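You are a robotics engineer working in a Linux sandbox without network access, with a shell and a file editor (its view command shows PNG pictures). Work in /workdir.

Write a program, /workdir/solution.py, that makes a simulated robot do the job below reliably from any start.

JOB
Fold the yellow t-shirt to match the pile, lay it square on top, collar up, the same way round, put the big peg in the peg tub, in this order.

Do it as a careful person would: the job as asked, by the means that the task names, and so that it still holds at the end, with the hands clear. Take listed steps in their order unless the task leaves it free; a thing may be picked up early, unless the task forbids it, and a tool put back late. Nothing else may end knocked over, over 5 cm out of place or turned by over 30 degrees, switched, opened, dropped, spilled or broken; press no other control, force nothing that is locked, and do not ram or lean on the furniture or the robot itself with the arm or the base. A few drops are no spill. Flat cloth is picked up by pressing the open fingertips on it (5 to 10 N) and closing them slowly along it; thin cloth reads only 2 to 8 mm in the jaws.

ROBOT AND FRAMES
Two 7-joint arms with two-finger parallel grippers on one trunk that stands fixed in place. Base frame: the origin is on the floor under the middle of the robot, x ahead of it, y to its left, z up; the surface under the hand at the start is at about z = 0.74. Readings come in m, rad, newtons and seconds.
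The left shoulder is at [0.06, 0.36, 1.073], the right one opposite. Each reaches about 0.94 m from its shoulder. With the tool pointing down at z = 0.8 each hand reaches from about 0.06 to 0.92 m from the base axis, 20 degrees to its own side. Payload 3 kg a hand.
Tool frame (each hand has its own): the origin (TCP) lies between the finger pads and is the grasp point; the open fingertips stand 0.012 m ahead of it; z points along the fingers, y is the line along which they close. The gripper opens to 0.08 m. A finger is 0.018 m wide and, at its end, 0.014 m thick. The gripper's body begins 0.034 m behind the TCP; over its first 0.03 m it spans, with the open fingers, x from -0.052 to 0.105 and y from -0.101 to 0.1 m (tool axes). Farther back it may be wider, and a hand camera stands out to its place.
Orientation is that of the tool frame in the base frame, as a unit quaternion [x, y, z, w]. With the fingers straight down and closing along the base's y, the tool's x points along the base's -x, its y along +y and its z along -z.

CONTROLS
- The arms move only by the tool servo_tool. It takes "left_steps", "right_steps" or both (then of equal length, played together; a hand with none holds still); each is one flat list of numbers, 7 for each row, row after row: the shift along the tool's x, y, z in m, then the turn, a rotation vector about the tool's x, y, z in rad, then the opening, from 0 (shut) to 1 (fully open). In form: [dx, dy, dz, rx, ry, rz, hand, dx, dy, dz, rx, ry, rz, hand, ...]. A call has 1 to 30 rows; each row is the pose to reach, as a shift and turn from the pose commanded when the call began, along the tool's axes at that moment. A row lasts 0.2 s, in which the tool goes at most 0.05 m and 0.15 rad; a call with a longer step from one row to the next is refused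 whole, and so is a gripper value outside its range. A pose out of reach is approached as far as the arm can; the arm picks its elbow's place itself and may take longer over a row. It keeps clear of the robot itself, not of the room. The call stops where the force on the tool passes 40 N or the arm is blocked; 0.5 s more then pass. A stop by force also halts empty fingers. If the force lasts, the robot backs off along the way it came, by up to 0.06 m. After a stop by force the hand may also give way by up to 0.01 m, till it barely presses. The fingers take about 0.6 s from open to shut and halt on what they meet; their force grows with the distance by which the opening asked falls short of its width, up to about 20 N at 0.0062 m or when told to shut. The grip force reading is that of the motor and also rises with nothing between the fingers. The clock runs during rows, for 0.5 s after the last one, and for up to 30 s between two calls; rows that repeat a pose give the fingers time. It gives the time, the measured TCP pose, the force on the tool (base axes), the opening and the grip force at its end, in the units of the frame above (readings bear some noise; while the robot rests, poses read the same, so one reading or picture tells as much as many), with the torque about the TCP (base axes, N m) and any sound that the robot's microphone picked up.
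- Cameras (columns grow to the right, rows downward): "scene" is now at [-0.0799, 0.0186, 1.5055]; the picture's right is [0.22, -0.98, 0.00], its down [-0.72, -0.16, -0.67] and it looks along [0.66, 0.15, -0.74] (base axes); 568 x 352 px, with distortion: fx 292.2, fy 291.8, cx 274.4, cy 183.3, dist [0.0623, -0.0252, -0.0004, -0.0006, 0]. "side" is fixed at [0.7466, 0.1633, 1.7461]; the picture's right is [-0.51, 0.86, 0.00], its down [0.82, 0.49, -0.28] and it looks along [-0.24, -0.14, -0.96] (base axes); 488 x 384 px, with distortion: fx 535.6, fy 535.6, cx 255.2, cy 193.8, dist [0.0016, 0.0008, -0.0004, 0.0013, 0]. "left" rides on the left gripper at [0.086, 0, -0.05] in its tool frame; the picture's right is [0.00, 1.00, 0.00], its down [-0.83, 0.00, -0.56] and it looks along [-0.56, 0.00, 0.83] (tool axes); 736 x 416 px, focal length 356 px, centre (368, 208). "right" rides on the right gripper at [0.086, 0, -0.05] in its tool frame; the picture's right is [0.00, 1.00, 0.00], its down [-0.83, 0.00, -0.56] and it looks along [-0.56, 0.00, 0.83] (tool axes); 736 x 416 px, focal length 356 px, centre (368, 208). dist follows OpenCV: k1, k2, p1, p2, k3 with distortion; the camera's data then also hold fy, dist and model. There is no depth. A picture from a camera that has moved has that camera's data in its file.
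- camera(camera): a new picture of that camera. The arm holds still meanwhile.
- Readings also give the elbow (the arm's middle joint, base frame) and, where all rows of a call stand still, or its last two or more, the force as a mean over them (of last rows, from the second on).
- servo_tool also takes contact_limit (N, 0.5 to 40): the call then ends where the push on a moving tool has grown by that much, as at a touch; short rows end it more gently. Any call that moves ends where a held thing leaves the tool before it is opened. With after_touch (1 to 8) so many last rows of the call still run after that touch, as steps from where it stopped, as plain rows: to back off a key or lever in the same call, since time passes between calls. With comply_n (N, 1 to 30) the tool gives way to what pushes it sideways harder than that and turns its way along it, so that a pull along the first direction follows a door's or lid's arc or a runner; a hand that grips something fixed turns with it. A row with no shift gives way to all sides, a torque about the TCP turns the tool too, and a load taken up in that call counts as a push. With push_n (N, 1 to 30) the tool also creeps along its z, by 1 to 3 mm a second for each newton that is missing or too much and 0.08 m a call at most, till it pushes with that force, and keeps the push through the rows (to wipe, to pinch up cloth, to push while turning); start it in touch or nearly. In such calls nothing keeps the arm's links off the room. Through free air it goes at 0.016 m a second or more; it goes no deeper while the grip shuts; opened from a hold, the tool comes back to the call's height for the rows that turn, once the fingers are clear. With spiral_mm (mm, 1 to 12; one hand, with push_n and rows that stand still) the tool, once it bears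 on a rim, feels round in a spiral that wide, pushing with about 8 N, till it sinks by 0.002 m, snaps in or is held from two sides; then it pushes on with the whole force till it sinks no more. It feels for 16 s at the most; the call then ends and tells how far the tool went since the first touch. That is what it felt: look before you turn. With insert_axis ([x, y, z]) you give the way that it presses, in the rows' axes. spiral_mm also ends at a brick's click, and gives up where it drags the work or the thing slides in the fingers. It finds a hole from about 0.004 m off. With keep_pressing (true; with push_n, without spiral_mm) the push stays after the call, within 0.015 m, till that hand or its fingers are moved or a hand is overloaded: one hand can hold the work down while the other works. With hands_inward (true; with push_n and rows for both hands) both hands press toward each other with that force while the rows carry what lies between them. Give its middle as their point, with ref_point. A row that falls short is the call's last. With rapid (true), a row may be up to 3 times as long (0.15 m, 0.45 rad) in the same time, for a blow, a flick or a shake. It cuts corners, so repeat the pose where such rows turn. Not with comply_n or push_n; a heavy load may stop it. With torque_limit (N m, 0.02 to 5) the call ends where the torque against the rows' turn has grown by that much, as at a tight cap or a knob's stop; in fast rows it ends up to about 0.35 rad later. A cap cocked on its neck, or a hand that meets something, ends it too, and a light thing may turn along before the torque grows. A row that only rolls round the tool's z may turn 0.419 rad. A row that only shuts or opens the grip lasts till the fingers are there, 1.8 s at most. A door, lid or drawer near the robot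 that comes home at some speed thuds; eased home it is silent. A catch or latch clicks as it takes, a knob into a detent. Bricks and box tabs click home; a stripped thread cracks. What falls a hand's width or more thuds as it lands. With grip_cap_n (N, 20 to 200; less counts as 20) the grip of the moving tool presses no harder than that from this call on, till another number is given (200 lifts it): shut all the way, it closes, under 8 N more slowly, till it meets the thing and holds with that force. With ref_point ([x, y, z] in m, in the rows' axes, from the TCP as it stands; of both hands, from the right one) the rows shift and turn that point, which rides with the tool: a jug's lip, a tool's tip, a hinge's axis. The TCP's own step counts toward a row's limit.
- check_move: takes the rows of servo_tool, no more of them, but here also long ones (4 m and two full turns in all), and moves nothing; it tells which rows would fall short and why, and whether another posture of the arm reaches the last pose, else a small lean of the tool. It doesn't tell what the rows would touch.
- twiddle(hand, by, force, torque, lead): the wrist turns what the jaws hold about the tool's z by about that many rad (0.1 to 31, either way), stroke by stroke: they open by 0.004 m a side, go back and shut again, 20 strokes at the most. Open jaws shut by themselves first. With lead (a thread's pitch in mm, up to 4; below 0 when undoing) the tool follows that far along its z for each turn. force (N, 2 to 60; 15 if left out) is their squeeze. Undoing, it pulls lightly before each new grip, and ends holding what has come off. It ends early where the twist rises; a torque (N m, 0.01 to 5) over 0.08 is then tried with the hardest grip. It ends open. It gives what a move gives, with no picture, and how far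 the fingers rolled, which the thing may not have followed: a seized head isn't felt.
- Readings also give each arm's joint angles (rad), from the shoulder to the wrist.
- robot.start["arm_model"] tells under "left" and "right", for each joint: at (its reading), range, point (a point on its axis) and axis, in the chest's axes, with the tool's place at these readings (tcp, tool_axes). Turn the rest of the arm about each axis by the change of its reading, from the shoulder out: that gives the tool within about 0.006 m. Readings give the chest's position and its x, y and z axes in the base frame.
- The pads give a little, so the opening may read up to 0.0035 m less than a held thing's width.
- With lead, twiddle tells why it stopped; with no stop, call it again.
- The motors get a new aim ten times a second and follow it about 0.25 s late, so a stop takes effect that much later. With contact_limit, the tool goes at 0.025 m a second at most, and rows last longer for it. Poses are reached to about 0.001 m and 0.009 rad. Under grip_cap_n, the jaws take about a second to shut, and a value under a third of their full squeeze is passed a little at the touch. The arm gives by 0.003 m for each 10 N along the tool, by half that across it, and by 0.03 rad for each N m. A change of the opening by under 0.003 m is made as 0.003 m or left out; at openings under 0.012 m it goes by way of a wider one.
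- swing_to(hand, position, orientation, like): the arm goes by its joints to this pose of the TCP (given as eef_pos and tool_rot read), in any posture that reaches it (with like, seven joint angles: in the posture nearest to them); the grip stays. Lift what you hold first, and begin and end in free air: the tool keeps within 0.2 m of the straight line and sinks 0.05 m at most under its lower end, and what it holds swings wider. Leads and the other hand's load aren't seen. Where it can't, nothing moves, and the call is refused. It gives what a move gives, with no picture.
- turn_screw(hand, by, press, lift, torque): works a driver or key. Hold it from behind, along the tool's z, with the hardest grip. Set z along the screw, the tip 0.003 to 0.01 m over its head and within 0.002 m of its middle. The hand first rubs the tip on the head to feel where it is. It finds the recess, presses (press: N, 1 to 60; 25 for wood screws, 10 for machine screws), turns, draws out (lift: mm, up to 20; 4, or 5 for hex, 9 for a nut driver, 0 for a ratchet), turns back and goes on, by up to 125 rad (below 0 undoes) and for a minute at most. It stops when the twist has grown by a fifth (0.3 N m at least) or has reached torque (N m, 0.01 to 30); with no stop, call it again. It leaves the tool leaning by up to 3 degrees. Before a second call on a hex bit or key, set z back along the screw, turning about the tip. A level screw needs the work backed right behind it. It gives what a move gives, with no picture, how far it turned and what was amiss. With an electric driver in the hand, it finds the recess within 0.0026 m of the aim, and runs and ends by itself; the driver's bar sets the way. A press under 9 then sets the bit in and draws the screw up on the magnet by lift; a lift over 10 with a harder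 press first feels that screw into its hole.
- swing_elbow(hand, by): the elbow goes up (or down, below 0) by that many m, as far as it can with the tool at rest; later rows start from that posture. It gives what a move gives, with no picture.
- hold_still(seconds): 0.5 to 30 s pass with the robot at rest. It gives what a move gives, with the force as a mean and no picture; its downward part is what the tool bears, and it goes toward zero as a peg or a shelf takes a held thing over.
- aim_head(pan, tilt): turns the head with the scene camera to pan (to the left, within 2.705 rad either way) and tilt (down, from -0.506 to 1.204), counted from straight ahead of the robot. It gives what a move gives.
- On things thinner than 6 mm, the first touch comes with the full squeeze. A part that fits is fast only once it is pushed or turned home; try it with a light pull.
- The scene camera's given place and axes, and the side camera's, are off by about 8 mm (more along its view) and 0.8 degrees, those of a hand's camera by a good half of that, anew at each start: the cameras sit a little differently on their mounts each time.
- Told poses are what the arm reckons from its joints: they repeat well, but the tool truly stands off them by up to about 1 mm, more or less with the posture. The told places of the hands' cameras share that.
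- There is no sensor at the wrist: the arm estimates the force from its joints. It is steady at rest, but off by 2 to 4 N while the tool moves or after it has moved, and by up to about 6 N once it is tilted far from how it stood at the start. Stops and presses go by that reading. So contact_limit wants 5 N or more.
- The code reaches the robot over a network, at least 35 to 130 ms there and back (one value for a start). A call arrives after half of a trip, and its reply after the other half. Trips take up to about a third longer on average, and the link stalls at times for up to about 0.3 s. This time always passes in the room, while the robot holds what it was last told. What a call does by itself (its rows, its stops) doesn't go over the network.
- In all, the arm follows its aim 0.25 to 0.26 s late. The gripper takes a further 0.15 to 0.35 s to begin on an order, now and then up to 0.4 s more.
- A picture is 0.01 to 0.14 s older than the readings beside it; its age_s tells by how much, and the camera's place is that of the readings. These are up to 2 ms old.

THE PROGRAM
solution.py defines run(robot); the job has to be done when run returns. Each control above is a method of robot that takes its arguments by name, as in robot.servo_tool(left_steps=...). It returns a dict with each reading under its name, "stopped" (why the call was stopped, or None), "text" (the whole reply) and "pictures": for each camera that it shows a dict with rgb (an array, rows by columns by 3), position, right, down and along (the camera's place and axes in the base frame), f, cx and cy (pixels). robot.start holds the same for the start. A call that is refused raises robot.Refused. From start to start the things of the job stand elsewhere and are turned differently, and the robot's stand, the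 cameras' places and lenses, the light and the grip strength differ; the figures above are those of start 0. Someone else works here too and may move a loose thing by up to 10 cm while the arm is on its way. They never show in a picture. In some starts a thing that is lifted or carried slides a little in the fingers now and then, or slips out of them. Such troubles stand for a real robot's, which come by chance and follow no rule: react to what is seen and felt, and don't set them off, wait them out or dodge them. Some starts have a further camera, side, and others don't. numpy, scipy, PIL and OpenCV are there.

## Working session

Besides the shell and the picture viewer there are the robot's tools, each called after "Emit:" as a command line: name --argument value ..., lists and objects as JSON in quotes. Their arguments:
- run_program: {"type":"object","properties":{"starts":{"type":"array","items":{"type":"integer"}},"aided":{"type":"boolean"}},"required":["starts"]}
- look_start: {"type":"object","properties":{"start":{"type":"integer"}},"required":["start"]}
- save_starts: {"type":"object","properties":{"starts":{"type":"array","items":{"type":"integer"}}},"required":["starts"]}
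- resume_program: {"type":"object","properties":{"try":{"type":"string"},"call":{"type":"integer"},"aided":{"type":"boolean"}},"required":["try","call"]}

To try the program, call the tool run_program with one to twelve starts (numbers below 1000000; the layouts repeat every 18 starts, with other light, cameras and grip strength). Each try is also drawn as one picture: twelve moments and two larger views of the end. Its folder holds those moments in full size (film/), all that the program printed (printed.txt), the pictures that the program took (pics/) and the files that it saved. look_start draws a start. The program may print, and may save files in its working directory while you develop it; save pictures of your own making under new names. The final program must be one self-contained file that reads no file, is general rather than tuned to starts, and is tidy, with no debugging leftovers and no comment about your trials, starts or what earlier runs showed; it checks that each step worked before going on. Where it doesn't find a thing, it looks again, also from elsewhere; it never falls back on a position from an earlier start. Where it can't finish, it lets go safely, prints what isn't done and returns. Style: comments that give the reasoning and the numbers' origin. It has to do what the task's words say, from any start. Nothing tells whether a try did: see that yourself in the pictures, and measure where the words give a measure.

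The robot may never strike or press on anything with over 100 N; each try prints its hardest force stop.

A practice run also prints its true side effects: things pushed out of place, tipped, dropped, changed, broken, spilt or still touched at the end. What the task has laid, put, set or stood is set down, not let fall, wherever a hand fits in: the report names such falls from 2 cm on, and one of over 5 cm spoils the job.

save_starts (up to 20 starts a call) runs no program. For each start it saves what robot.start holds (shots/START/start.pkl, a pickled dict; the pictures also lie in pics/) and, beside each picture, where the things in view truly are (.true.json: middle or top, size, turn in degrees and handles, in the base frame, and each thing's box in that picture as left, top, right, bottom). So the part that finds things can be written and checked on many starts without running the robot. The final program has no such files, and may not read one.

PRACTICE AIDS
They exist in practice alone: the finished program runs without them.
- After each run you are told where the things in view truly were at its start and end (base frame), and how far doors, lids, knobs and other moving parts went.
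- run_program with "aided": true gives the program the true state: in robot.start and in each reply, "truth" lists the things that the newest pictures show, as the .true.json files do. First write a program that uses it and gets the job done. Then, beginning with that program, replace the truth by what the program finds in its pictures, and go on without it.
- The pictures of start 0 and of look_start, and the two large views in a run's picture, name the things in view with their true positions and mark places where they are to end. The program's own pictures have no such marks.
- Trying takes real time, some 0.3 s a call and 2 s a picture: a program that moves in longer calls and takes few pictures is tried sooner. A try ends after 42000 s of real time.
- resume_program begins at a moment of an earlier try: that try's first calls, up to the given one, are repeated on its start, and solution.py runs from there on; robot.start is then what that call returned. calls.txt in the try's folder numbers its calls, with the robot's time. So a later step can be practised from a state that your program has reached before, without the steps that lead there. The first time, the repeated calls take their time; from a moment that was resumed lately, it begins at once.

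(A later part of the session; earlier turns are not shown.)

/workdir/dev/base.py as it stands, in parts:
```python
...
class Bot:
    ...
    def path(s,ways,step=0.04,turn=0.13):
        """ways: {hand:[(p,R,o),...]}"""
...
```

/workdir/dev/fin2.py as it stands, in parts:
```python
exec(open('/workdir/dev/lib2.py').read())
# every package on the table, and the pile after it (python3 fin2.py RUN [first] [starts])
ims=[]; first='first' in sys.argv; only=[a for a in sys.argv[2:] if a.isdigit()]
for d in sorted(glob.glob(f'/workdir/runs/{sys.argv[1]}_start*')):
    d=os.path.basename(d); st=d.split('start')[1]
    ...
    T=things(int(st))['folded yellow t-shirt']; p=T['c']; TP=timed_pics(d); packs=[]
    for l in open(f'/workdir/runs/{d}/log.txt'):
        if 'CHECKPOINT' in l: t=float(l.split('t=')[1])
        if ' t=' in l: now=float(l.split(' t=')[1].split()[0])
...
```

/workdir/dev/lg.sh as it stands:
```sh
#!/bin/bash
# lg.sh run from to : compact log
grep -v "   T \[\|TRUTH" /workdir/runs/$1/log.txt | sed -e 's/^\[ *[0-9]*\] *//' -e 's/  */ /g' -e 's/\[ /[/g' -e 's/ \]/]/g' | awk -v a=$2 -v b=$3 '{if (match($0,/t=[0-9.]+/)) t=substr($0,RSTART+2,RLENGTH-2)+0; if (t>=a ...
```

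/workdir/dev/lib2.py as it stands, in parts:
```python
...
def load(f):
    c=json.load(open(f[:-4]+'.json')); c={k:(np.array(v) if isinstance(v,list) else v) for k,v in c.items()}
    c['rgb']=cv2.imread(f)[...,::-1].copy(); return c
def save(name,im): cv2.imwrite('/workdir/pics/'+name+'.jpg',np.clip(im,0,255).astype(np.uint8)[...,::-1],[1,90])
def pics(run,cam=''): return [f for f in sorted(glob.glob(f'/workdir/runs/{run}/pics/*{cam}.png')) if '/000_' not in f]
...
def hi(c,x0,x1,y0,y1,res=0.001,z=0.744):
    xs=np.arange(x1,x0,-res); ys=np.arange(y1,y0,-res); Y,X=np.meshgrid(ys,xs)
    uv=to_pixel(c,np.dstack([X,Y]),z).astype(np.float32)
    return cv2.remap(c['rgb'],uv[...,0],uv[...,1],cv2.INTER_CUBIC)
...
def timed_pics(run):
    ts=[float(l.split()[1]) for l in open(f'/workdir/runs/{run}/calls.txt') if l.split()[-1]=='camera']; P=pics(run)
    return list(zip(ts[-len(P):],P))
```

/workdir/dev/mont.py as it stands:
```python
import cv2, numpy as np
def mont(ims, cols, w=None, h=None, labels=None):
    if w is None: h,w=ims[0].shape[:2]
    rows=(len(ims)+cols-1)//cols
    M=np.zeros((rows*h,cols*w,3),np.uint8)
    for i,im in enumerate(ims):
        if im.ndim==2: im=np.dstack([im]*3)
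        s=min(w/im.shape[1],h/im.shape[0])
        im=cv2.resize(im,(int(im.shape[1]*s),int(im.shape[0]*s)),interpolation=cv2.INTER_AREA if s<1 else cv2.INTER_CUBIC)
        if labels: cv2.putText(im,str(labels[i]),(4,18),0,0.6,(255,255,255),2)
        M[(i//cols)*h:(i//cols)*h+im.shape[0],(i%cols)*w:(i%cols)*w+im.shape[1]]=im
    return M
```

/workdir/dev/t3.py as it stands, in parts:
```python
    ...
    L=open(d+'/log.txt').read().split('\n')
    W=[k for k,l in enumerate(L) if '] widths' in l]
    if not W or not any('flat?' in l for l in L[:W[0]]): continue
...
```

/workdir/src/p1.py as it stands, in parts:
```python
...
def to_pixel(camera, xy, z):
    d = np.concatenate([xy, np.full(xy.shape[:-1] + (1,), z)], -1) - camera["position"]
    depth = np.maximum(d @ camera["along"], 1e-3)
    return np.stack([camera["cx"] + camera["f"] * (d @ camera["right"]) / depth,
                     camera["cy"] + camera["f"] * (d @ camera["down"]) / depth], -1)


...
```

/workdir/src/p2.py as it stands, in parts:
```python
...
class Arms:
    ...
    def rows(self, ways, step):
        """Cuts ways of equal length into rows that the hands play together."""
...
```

View /workdir/pics/a.jpg

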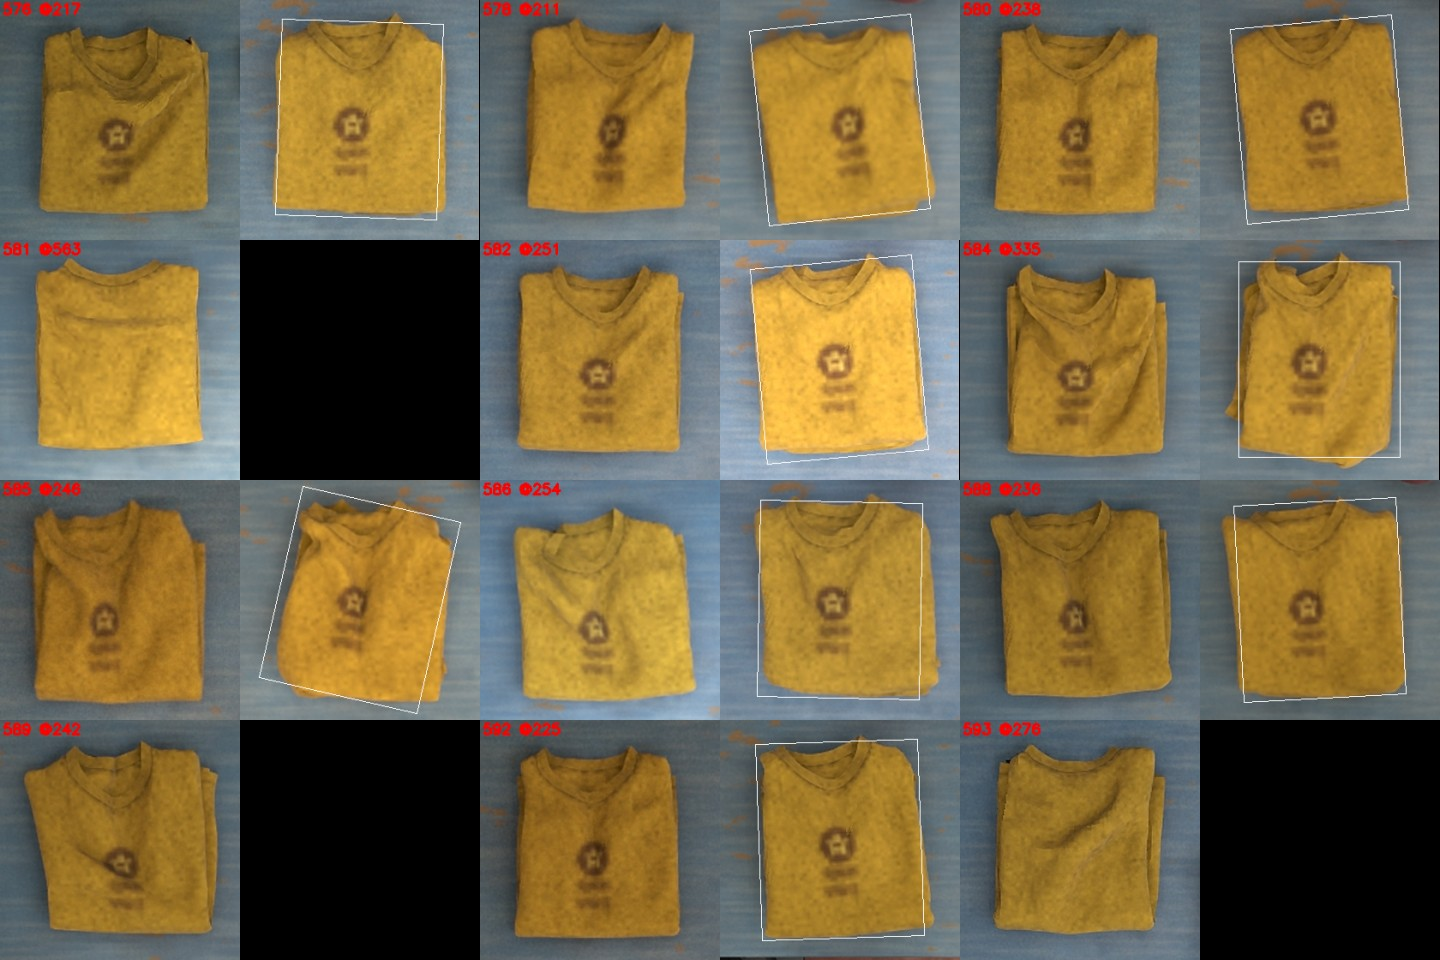

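```bash
cd /workdir; cat > dev/rf.py <<'E'
exec(open('/workdir/dev/lib2.py').read())
# right sleeve before and after the right fold
ims=[]; rows=[]
for d in sorted(glob.glob(f'/workdir/runs/{sys.argv[1]}_start*')):
    d=os.path.basename(d); st=d.split('start')[1]; TP=timed_pics(d); prev=None
    for l in open(f'/workdir/runs/{d}/log.txt'):
        if 'CHECKPOINT' in l: t=float(l.split('t=')[1])
        if 'flat?' in l: prev=t
        if '] widths' in l and prev:
            rows.append((float(l.split('collar')[1].split()[1]),st,prev,t,TP)); prev=None
rows.sort(key=lambda r:r[0]); print(len(rows))
for c,st,t0,t1,TP in rows[:4]+rows[-8:]:
    im=hi(load(min(TP,key=lambda f:abs(f[0]-t0))[1]),.32,.62,-.06,.24,0.001).copy(); cv2.putText(im,'%s@%d %+.3f'%(st,t0,c),(3,16),0,0.55,(255,0,0),2); ims.append(im)
    ims.append(hi(load(min(TP,key=lambda f:abs(f[0]-t1))[1]),.32,.62,-.06,.24,0.001))
save('a',mont(ims,6,230,230))
E
python3 dev/rf.py 034
```

```text
23
```

View /workdir/pics/a.jpg

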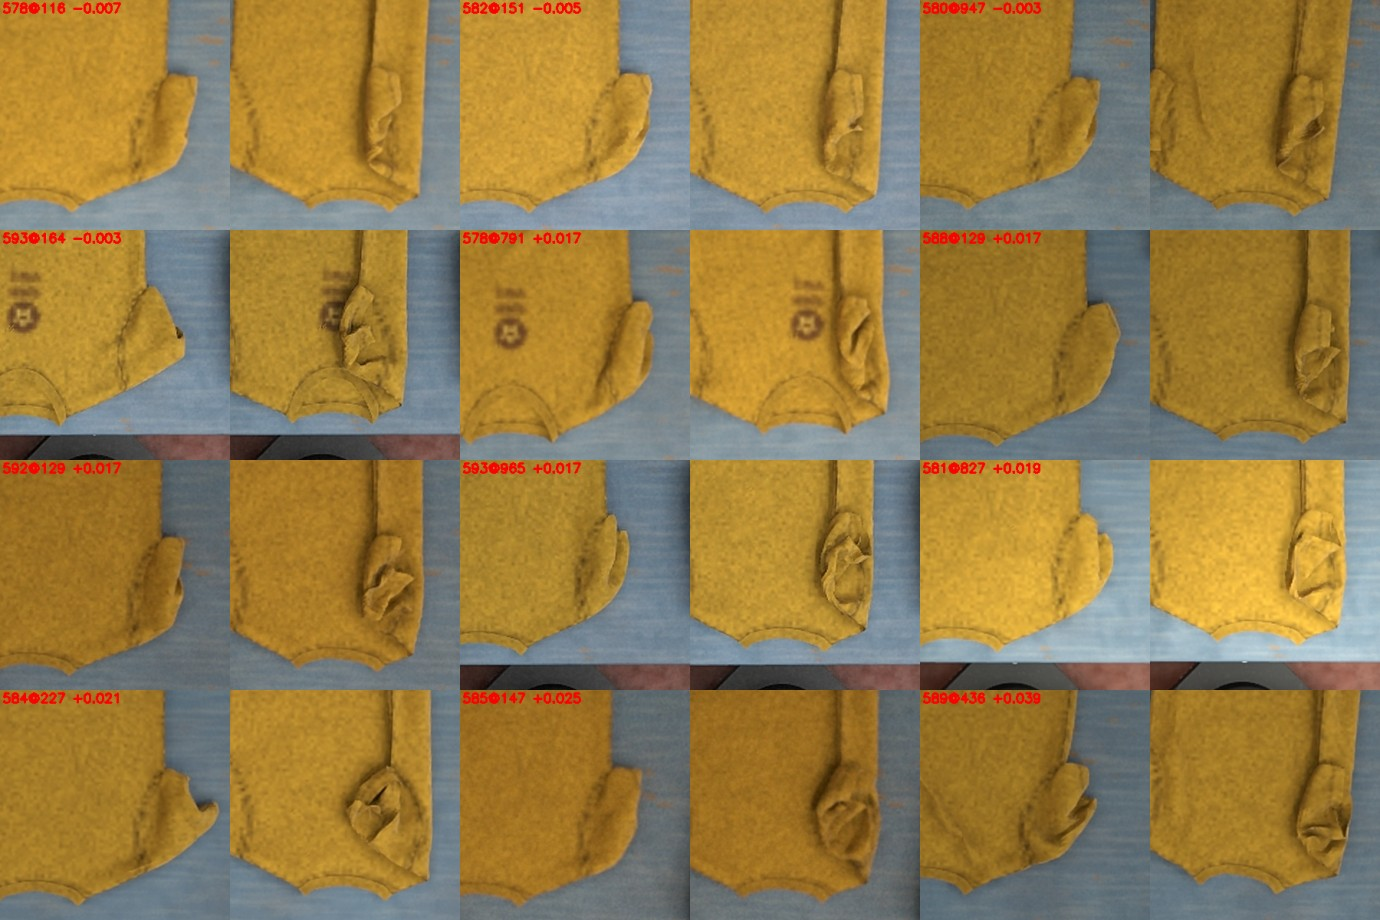

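```bash
cd /workdir; cat > dev/t2.py <<'E'
import re,glob,sys,numpy as np
nums=lambda s: np.array([float(x) for x in re.findall(r'-?\d*\.\d+|-?\d+',s)])
for d in sorted(sum([glob.glob(f'/workdir/runs/{b}_start*') for b in sys.argv[1:]],[])):
    L=open(d+'/log.txt').read().split('\n')
    for i in [k for k,l in enumerate(L) if 'N pack' in l]:
        t=nums([l for l in L[:i] if 'TRUTH' in l][-1].split('TRUTH')[1]); own=t[:12].reshape(4,3); C=t[17:29].reshape(4,3)
        e=next((k for k in range(i,len(L)) if 'CHECKP' in L[k]),len(L))
        j=next((k for k in range(i,e) if 'TRUTH' in L[k] and nums(L[k].split('TRUTH')[1])[16]>0.95),None)
        if j is None or not any('] pile' in l for l in L[i:j]): continue
        air=nums(L[j].split('TRUTH')[1])[:12].reshape(4,3)
        M=[l for l in L[i:j] if ' move t' in l]
        H=re.findall(r'[lr] \[([^\]]*)\] F\[([^\]]*)\] o([\d.]+)',M[-2]); P=re.findall(r'[lr] \[([^\]]*)\] F\[([^\]]*)\] o([\d.]+)',M[2])
        far=sorted([c for c in C if c[0]>0.64],key=lambda c:-c[1]); o=np.argsort(-own[:2,1])
        s=''
        for k in (0,1):
            p=nums(H[k][0]); s+=' | hem%+.3f side%+.3f F%2d o%s>%s air %.2f'%(own[o[k],0]-p[0],abs(far[-k][1]-p[1]),nums(P[k][1])[2],P[k][2].rjust(4),H[k][2],air[o[k],2])+(' MISS' if air[o[k],2]<0.96 else '     ')
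        print(d[-12:-9],d[-3:],len(M),s)
E
python3 dev/t2.py 029 034
```

```text
029 558 7  | hem+0.011 side+0.023 F13 o17.6>5.9 air 0.99      | hem+0.025 side+0.021 F14 o16.2>4.2 air 0.74 MISS
029 559 7  | hem+0.010 side+0.020 F14 o 4.8>5.1 air 1.02      | hem+0.015 side+0.023 F14 o12.0>5.7 air 1.03     
029 561 7  | hem+0.015 side+0.023 F12 o11.6>6.2 air 1.02      | hem+0.013 side+0.014 F13 o12.3>6.2 air 1.03     
029 563 7  | hem+0.013 side+0.014 F15 o 8.8>7.4 air 0.99      | hem+0.021 side+0.020 F13 o 4.4>4.2 air 1.02     
029 567 5  | hem+0.009 side+0.008 F12 o 6.1>4.9 air 1.02      | hem+0.003 side+0.024 F12 o 5.3>5.3 air 1.01     
029 568 5  | hem+0.016 side+0.014 F15 o 7.0>5.3 air 1.00      | hem+0.004 side+0.021 F13 o 4.6>4.6 air 1.01     
029 569 7  | hem+0.013 side+0.019 F14 o 4.8>4.5 air 1.01      | hem+0.010 side+0.021 F13 o 8.4>5.0 air 1.02     
029 570 7  | hem-0.001 side+0.008 F 8 o12.8>7.9 air 1.01      | hem+0.018 side+0.019 F12 o15.8>5.2 air 1.02     
029 573 7  | hem+0.004 side+0.011 F15 o10.8>4.4 air 1.01      | hem+0.019 side+0.018 F16 o10.4>4.8 air 1.02     
029 574 7  | hem-0.006 side+0.016 F13 o12.2>6.3 air 1.01      | hem+0.023 side+0.023 F 9 o11.3>5.5 air 1.02     
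029 575 5  | hem+0.016 side+0.017 F13 o 8.8>7.8 air 1.01      | hem+0.016 side+0.018 F13 o 7.5>6.2 air 1.02     
034 576 5  | hem+0.023 side+0.014 F16 o 9.8>7.9 air 0.99      | hem+0.014 side+0.027 F13 o 9.6>7.2 air 1.00     
034 578 5  | hem+0.002 side+0.016 F12 o 8.2>7.8 air 1.01      | hem+0.011 side+0.022 F16 o11.8>10.1 air 1.00     
034 578 5  | hem+0.006 side+0.018 F12 o 6.3>5.5 air 0.99      | hem+0.020 side+0.026 F13 o12.0>9.7 air 1.00     
034 578 5  | hem+0.025 side+0.022 F18 o10.3>7.6 air 1.00      | hem+0.006 side+0.025 F16 o 8.2>6.8 air 1.01     
034 580 7  | hem+0.010 side+0.014 F15 o16.2>7.6 air 1.00      | hem+0.005 side+0.016 F13 o13.7>7.9 air 1.01     
034 580 7  | hem+0.011 side+0.017 F17 o12.6>7.2 air 0.99      | hem+0.019 side+0.027 F17 o11.9>7.6 air 0.99     
034 581 7  | hem+0.033 side+0.018 F18 o12.7>4.9 air 0.74 MISS | hem+0.010 side+0.005 F13 o11.4>6.1 air 1.00     
034 581 7  | hem+0.014 side+0.019 F16 o15.3>10.1 air 1.00      | hem+0.005 side+0.015 F13 o12.5>7.5 air 1.00     
034 582 7  | hem+0.013 side+0.019 F11 o21.2>8.1 air 1.00      | hem+0.012 side+0.012 F15 o22.9>9.6 air 1.00     
034 584 7  | hem+0.016 side+0.020 F 9 o14.4>8.0 air 1.00      | hem-0.007 side+0.005 F13 o11.6>4.2 air 0.74 MISS
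034 585 5  | hem+0.027 side+0.015 F13 o 7.3>6.4 air 0.76 MISS | hem+0.004 side+0.022 F12 o 6.2>5.6 air 1.00     
034 586 7  | hem+0.033 side+0.019 F18 o 8.8>5.5 air 0.81 MISS | hem+0.005 side+0.019 F14 o11.7>8.8 air 1.00     
034 586 7  | hem+0.017 side+0.022 F17 o19.6>10.8 air 1.00      | hem+0.009 side+0.023 F11 o13.2>6.2 air 1.01     
034 588 7  | hem+0.025 side+0.019 F14 o17.6>7.7 air 1.01      | hem+0.001 side+0.012 F14 o15.4>6.6 air 1.01     
034 589 7  | hem+0.030 side+0.012 F12 o26.9>8.4 air 0.98      | hem+0.013 side+0.025 F21 o25.5>5.9 air 0.99     
034 592 7  | hem+0.016 side+0.013 F15 o13.7>8.4 air 1.00      | hem+0.000 side+0.018 F12 o 9.4>8.6 air 1.01     
034 593 7  | hem+0.021 side+0.016 F15 o16.8>10.3 air 1.01      | hem+0.003 side+0.011 F10 o12.5>7.0 air 1.01     
```

```bash
cd /workdir; cat > dev/steps.py <<'E'
exec(open('/workdir/dev/lib2.py').read())
# the shirt at every checkpoint: steps.py RUN t0 t1 [RUN t0 t1 ...]
ims=[]; A=sys.argv[1:]
for d,t0,t1 in zip(A[::3],A[1::3],A[2::3]):
    TP=timed_pics(d)
    for l in open(f'/workdir/runs/{d}/log.txt'):
        if 'CHECKPOINT' in l:
            t=float(l.split('t=')[1]); f=min(TP,key=lambda f:abs(f[0]-t))[1]
            if not float(t0)<=t<=float(t1): continue
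            im=hi(load(f),0.26,0.86,-0.14,0.66,0.004).copy(); cv2.putText(im,d[-3:]+' %.0f'%t,(3,14),0,0.45,(255,0,0),1); ims.append(im)
save('a',mont(ims,7,200,150))
E
python3 dev/steps.py 034_start593 270 970 034_start578 280 800 034_start589 590 810; dev/lg.sh 034_start589 803 845 420 | sed -e 's/| r [^|]*|/|/' | cut -c1-260 | head -24
```

```text
swing t=804.9 l [0.54 0.22 1.27] F[1 0 -1] o80.1 g0 q[0.2 0.2 0. 0.1]| 
CHECKPOINT step t=804.9
hem score 0.0045
swing t=809.1 l [0.476 0.515 0.88] F[1 0 1] o80.1 g0 q[-0.2 0.1 -0.1 0.]| 
move t=810.5 l [0.477 0.514 0.784] F[-1 1 0] o56.8 g0 q[-0.2 0.3 -0.1 0.1]| 
move t=812.0 l [0.476 0.513 0.76] F[0 -1 1] o24.1 g0 q[-0.3 0.4 -0.1 0.1]| 
move t=813.6 l [0.476 0.514 0.753] F[1 1 1] o0.0 g0 q[-0.3 0.4 -0. 0.1]| 
move t=814.6 l [0.476 0.515 0.765] F[1 1 0] o0.0 g0 q[-0.3 0.4 -0.1 0.1]| 
move t=816.6 l [0.477 0.515 0.765] F[-1 0 2] o29.1 g0 q[-0.3 0.4 -0.1 0.1]| 
move t=817.5 l [0.477 0.51 0.775] F[2 1 2] o29.1 g0 q[-0.3 0.4 -0.1 0.1]| 
move t=818.7 l [0.476 0.509 0.76] F[0 0 1] o29.1 g0 q[-0.3 0.4 -0.1 0.1]| 
move t=820.3 l [0.476 0.509 0.753] F[0 1 0] o8.1 g0 q[-0.3 0.4 -0. 0.1]| 
move t=821.9 l [0.476 0.509 0.753] F[-1 1 0] o13.2 g0 q[-0.3 0.4 -0. 0.1]| 
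move t=824.0 l [0.475 0.509 0.753] F[0 0 0] o0.6 g0 q[-0.3 0.4 -0. 0.1]| 
move t=825.1 l [0.474 0.509 0.765] F[2 0 1] o0.6 g0 q[-0.3 0.4 -0.1 0.1]| 
move t=827.0 l [0.475 0.509 0.765] F[0 0 1] o36.4 g0 q[-0.3 0.4 -0.1 0.1]| 
move t=828.0 l [0.475 0.502 0.775] F[0 1 0] o36.4 g0 q[-0.2 0.4 -0.1 0.1]| 
move t=829.2 l [0.474 0.503 0.76] F[0 0 1] o36.4 g0 q[-0.3 0.4 -0. 0.1]| 
move t=830.8 l [0.474 0.502 0.753] F[0 0 0] o16.5 g0 q[-0.2 0.4 -0.1 0.1]| 
move t=831.9 l [0.474 0.502 0.753] F[0 0 2] o12.3 g0 q[-0.2 0.4 -0.1 0.1]| 
move t=834.1 l [0.474 0.502 0.753] F[1 0 0] o1.7 g23 q[-0.2 0.4 -0.1 0.1]| 
move t=835.1 l [0.474 0.502 0.765] F[1 1 0] o1.7 g22 q[-0.2 0.4 -0.1 0.1]| 
move t=840.1 l [0.476 0.018 1.25] F[0 1 0] o0.0 g33 q[0.2 -0.1 0.5 0.]| stopped in row 23 (left hand): the held thing left the tool; the commanded pose is now the
SETBACK Setback('a move was stopped: stopped in row 23 (left hand): the held thing left the tool; the commanded pose is now the measured one') 
```

View /workdir/pics/a.jpg

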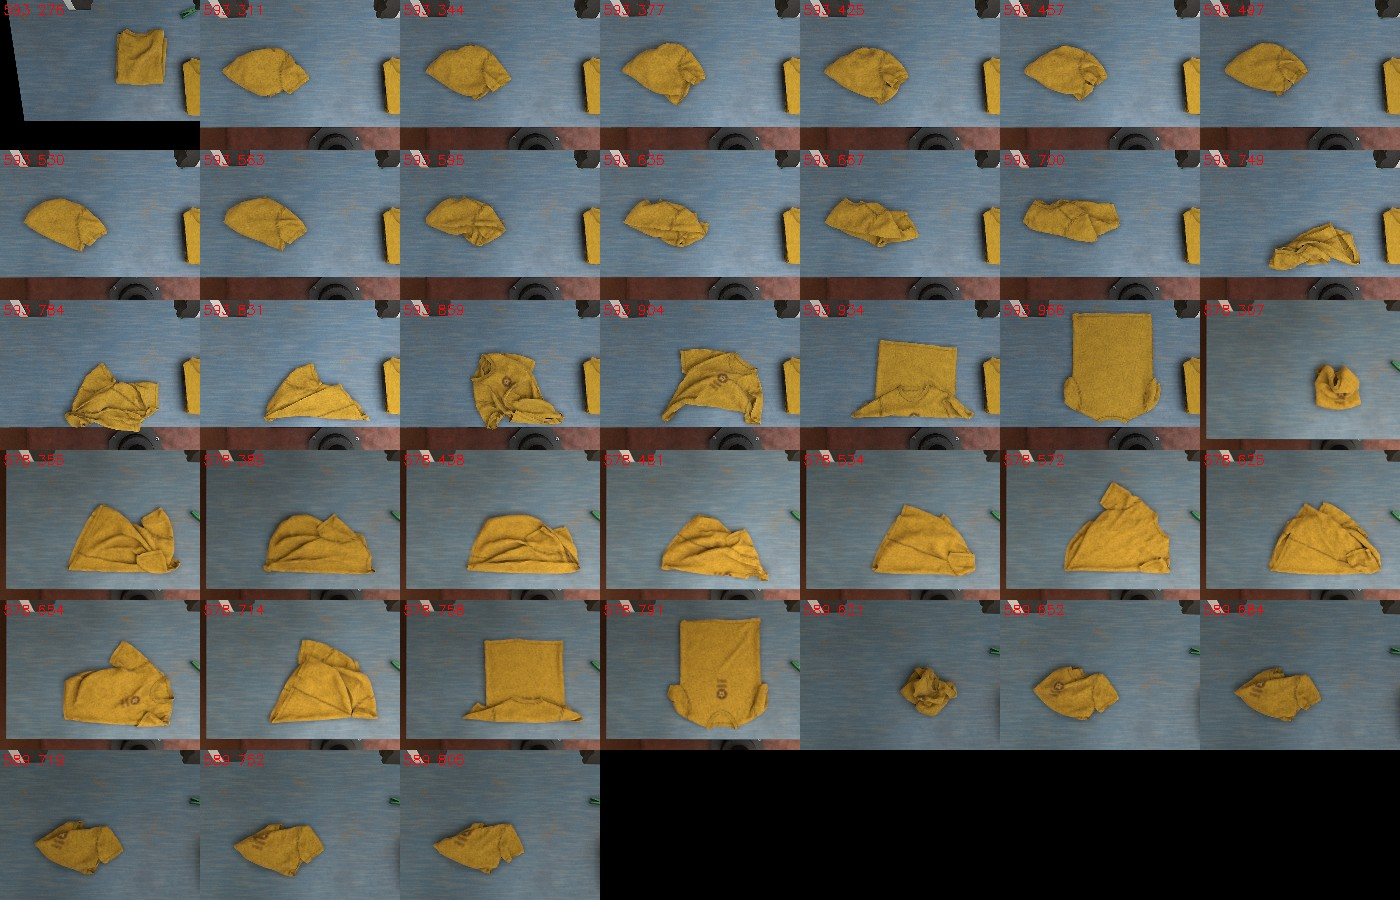

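```bash
cd /workdir; f(){ sed -e 's/F\[[^]]*\]//g' | cut -c1-$1; }; dev/lg.sh 034_start589 840 875 420 | f 230 | sed -n '3,14p'; echo; dev/lg.sh 034_start581 190 215 500 | f 330 | grep -B4 -A2 -m1 blocked; echo;  dev/lg.sh 034_start581 975 1010 500 | f 260 | grep -B11 -m1 SETBACK | sed -n '1,5p;11,12p'; echo; dev/lg.sh 034_start578 1830 1900 500 | f 260 | grep -B13 -m1 SETBACK | sed -n '1,6p;13,14p'
```

```text
move t=842.1 l [0.476 0.018 1.25]  o35.0 g0 q[0.2 -0.1 0.5 0.]| r [0.42 -0.449 1.05]  o80.1 g0 q[-0.2 -0.5 -0. -0.]| 
swing t=844.6 l [0.541 0.22 1.27]  o35.0 g0 q[0.2 0.2 0.1 0.1]| r [0.42 -0.449 1.05]  o80.1 g0 q[-0.2 -0.5 -0. -0.]| 
move t=847.0 l [0.54 0.22 1.27]  o79.8 g0 q[0.2 0.2 0.1 0.1]| r [0.42 -0.449 1.05]  o80.1 g0 q[-0.2 -0.5 -0. -0.]| 
swing refused
move t=849.0 l [0.583 0.096 1.269]  o79.8 g0 q[0.3 0.7 0.1 0.2]| r [0.42 -0.45 1.05]  o80.1 g0 q[-0.2 -0.5 -0. -0.]| left hand out of reach, approached as far as the arm can: row 4 (row 4: the arm is stretched; short by 0.013 m an
move t=849.7 l [0.582 0.095 1.269]  o79.8 g0 q[0.3 0.7 0.1 0.2]| r [0.42 -0.45 1.05]  o80.1 g0 q[-0.2 -0.5 -0. -0.]| left hand out of reach, approached as far as the arm can: row 1 (row 1: the arm is stretched; short by 0.023 m an
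move t=850.5 l [0.582 0.094 1.268]  o79.8 g0 q[0.3 0.7 0.2 0.1]| r [0.42 -0.45 1.05]  o80.1 g0 q[-0.2 -0.5 -0. -0.]| left hand out of reach, approached as far as the arm can: row 1 (row 1: the arm is stretched; short by 0.023 m an
move t=851.3 l [0.582 0.091 1.267]  o79.8 g0 q[0.3 0.7 0.2 0.1]| r [0.42 -0.45 1.05]  o80.1 g0 q[-0.2 -0.5 -0. -0.]| left hand out of reach, approached as far as the arm can: row 1 (row 1: the arm is stretched; short by 0.021 m an
move t=852.1 l [0.583 0.09 1.266]  o79.8 g0 q[0.3 0.7 0.2 0.1]| r [0.42 -0.45 1.05]  o80.1 g0 q[-0.2 -0.5 -0. -0.]| left hand out of reach, approached as far as the arm can: row 1 (row 1: the arm is stretched; short by 0.044 m and
SETBACK Setback('the left hand fell short of its goal') 
move t=853.6 l [0.583 0.091 1.267]  o79.8 g0 q[0.3 0.7 0.2 0.1]| r [0.42 -0.45 1.05]  o80.1 g0 q[-0.2 -0.5 -0. -0.]| 
swing t=855.8 l [0.54 0.22 1.27]  o79.8 g0 q[0.2 0.2 0. 0.1]| r [0.42 -0.449 1.05]  o80.1 g0 q[-0.2 -0.5 -0. -0.]| 

move t=194.7 l [0.404 0.179 0.784]  o32.5 g0 q[0.1 0.3 0.4 0.8]| r [0.398 0.044 0.785]  o31.6 g0 q[0.9 0.5 0. -0.]| 
move t=196.4 l [0.403 0.176 0.76]  o32.5 g0 q[0.1 0.4 0.5 0.7]| r [0.398 0.043 0.76]  o31.6 g0 q[0.9 0.5 0. -0.]| 
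move t=198.1 l [0.405 0.177 0.757]  o2.2 g21 q[0.1 0.4 0.5 0.7]| r [0.398 0.044 0.757]  o4.4 g22 q[0.9 0.6 0. -0.]| 
move t=199.1 l [0.404 0.178 0.764]  o2.1 g21 q[0.1 0.4 0.4 0.7]| r [0.398 0.044 0.764]  o4.3 g22 q[0.9 0.5 0. -0.]| 
move t=200.4 l [0.362 0.181 0.769]  o2.1 g21 q[0.1 0.3 0.5 0.7]| r [0.356 0.044 0.77]  o4.3 g21 q[0.9 0.5 0. -0.]| stopped in row 4 (left hand): the arm was blocked (arm near the other arm); the commanded 
SETBACK Setback('a move was stopped: stopped in row 4 (left hand): the arm was blocked (arm near the other arm); the commanded pose is now the measured one') 
move t=202.4 l [0.363 0.182 0.768]  o35.1 g0 q[0.1 0.3 0.5 0.7]| r [0.357 0.043 0.769]  o35.4 g0 q[0.9 0.5 0. -0.]| 

move t=987.0 l [0.42 0.45 1.05]  o80.0 g0 q[-0.2 -0.5 -0. -0.]| r [0.598 -0.194 0.798]  o1.3 g25 q[0.3 0.5 -0. -0.]| 
move t=987.8 l [0.42 0.45 1.05]  o80.0 g0 q[-0.2 -0.5 -0. -0.]| r [0.598 -0.194 0.798]  o1.3 g25 q[0.3 0.5 -0. -0.]| 
move t=992.6 l [0.42 0.45 1.05]  o80.0 g0 q[-0.2 -0.5 -0. -0.]| r [0.559 0.078 1.3]  o1.3 g25 q[0.7 0.7 0.2 -0.2]| right hand out of reach, approached as far as the arm can: row 19 (row 19: the arm is stretched; short by 0.021 m and 0.0 rad)
move t=993.4 l [0.42 0.45 1.05]  o80.0 g0 q[-0.2 -0.5 -0. -0.]| r [0.557 0.08 1.299]  o1.3 g25 q[0.7 0.7 0.2 -0.1]| right hand out of reach, approached as far as the arm can: row 1 (row 1: the arm is stretched; short by 0.029 m and 0.0 rad)
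move t=994.2 l [0.42 0.45 1.05]  o80.0 g0 q[-0.2 -0.5 -0. -0.]| r [0.557 0.082 1.298]  o1.3 g25 q[0.7 0.7 0.2 -0.1]| right hand out of reach, approached as far as the arm can: row 1 (row 1: the arm is stretched; short by 0.028 m and 0.0 rad)
move t=999.0 l [0.42 0.45 1.05]  o80.0 g0 q[-0.2 -0.5 -0. -0.]| r [0.551 0.092 1.295]  o1.3 g25 q[0.7 0.7 0.2 -0.1]| right hand out of reach, approached as far as the arm can: row 1 (row 1: the arm is stretched; short by 0.024 m and 0.0 rad)
SETBACK Setback('the way leads out of reach') 

move t=1834.5 l [0.42 0.45 1.05]  o80.0 g0 q[-0.2 -0.5 -0. -0.]| r [0.59 -0.12 0.818]  o35.7 g0 q[0.3 0.5 0.2 -0.1]| 
move t=1837.5 l [0.42 0.45 1.05]  o80.0 g0 q[-0.2 -0.5 -0. -0.]| r [0.591 -0.121 0.757]  o35.7 g0 q[0.2 0.7 0.2 -0.3]| 
move t=1840.0 l [0.42 0.45 1.05]  o80.0 g0 q[-0.2 -0.5 -0. -0.]| r [0.591 -0.121 0.756]  o16.1 g21 q[0.2 0.7 0.2 -0.3]| 
move t=1841.2 l [0.421 0.45 1.05]  o80.0 g0 q[-0.2 -0.5 -0. -0.]| r [0.59 -0.122 0.83]  o16.1 g21 q[0.1 0.5 0.3 -0.2]| 
move t=1844.2 l [0.421 0.45 1.05]  o80.0 g0 q[-0.2 -0.5 -0. -0.]| r [0.603 -0.164 0.832]  o16.1 g21 q[-0.9 1.4 1.4 -1.5]| right hand out of reach, approached as far as the arm can: row 7 (row 7: joint 7 at its end (1 is at the shoulder); short by 0.009 m and 0
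move t=1844.9 l [0.421 0.45 1.05]  o80.0 g0 q[-0.2 -0.5 -0. -0.]| r [0.604 -0.166 0.832]  o16.1 g21 q[-0.9 1.5 1.5 -1.6]| right hand out of reach, approached as far as the arm can: row 1 (row 1: joint 7 at its end (1 is at the shoulder); short by 0.005 m and 0
move t=1850.4 l [0.421 0.45 1.05]  o80.0 g0 q[-0.2 -0.5 -0. -0.]| r [0.603 -0.165 0.832]  o16.1 g21 q[-0.9 1.5 1.5 -1.6]| right hand out of reach, approached as far as the arm can: row 1 (row 1: joint 7 at its end (1 is at the shoulder); short by 0.005 m and 0
SETBACK Setback('the way leads out of reach') 
```

```bash
cd /workdir; python3 - <<'E'
exec(open('/workdir/dev/lib2.py').read())
ims=[]
for d,k in (('029_start558',0),('034_start584',0),('034_start585',0),('034_start586',0),('034_start586',1),('034_start589',0),('034_start593',0),('034_start576',0)):
    c=load(pics(d,'scene')[k]); p=to_pixel(c,np.array([0.63,0.09]),0.88).astype(int)
    im=c['rgb'][max(p[1]-70,0):p[1]+70,p[0]-80:p[0]+80]; ims.append(cv2.resize(im,None,fx=2,fy=2,interpolation=cv2.INTER_CUBIC))
print({k:v for k,v in c.items() if k!='rgb'})
save('a',mont(ims,4,320,280,labels=['miss','miss','miss','miss','ok','marginal','ok','ok']))
E
```

```text
{'position': array([-0.0809,  0.0082,  1.5019]), 'right': array([ 0.0987, -0.9951,  0.    ]), 'down': array([-0.7637, -0.0757, -0.6411]), 'along': array([ 0.6379,  0.0632, -0.7675]), 'f': 261.6, 'cx': 274.4, 'cy': 183.3, 'fy': 261.4, 'dist': array([ 0.0623, -0.0252, -0.0004, -0.0006,  0.    ]), 'model': 'radial', 'age_s': 0.103}
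```

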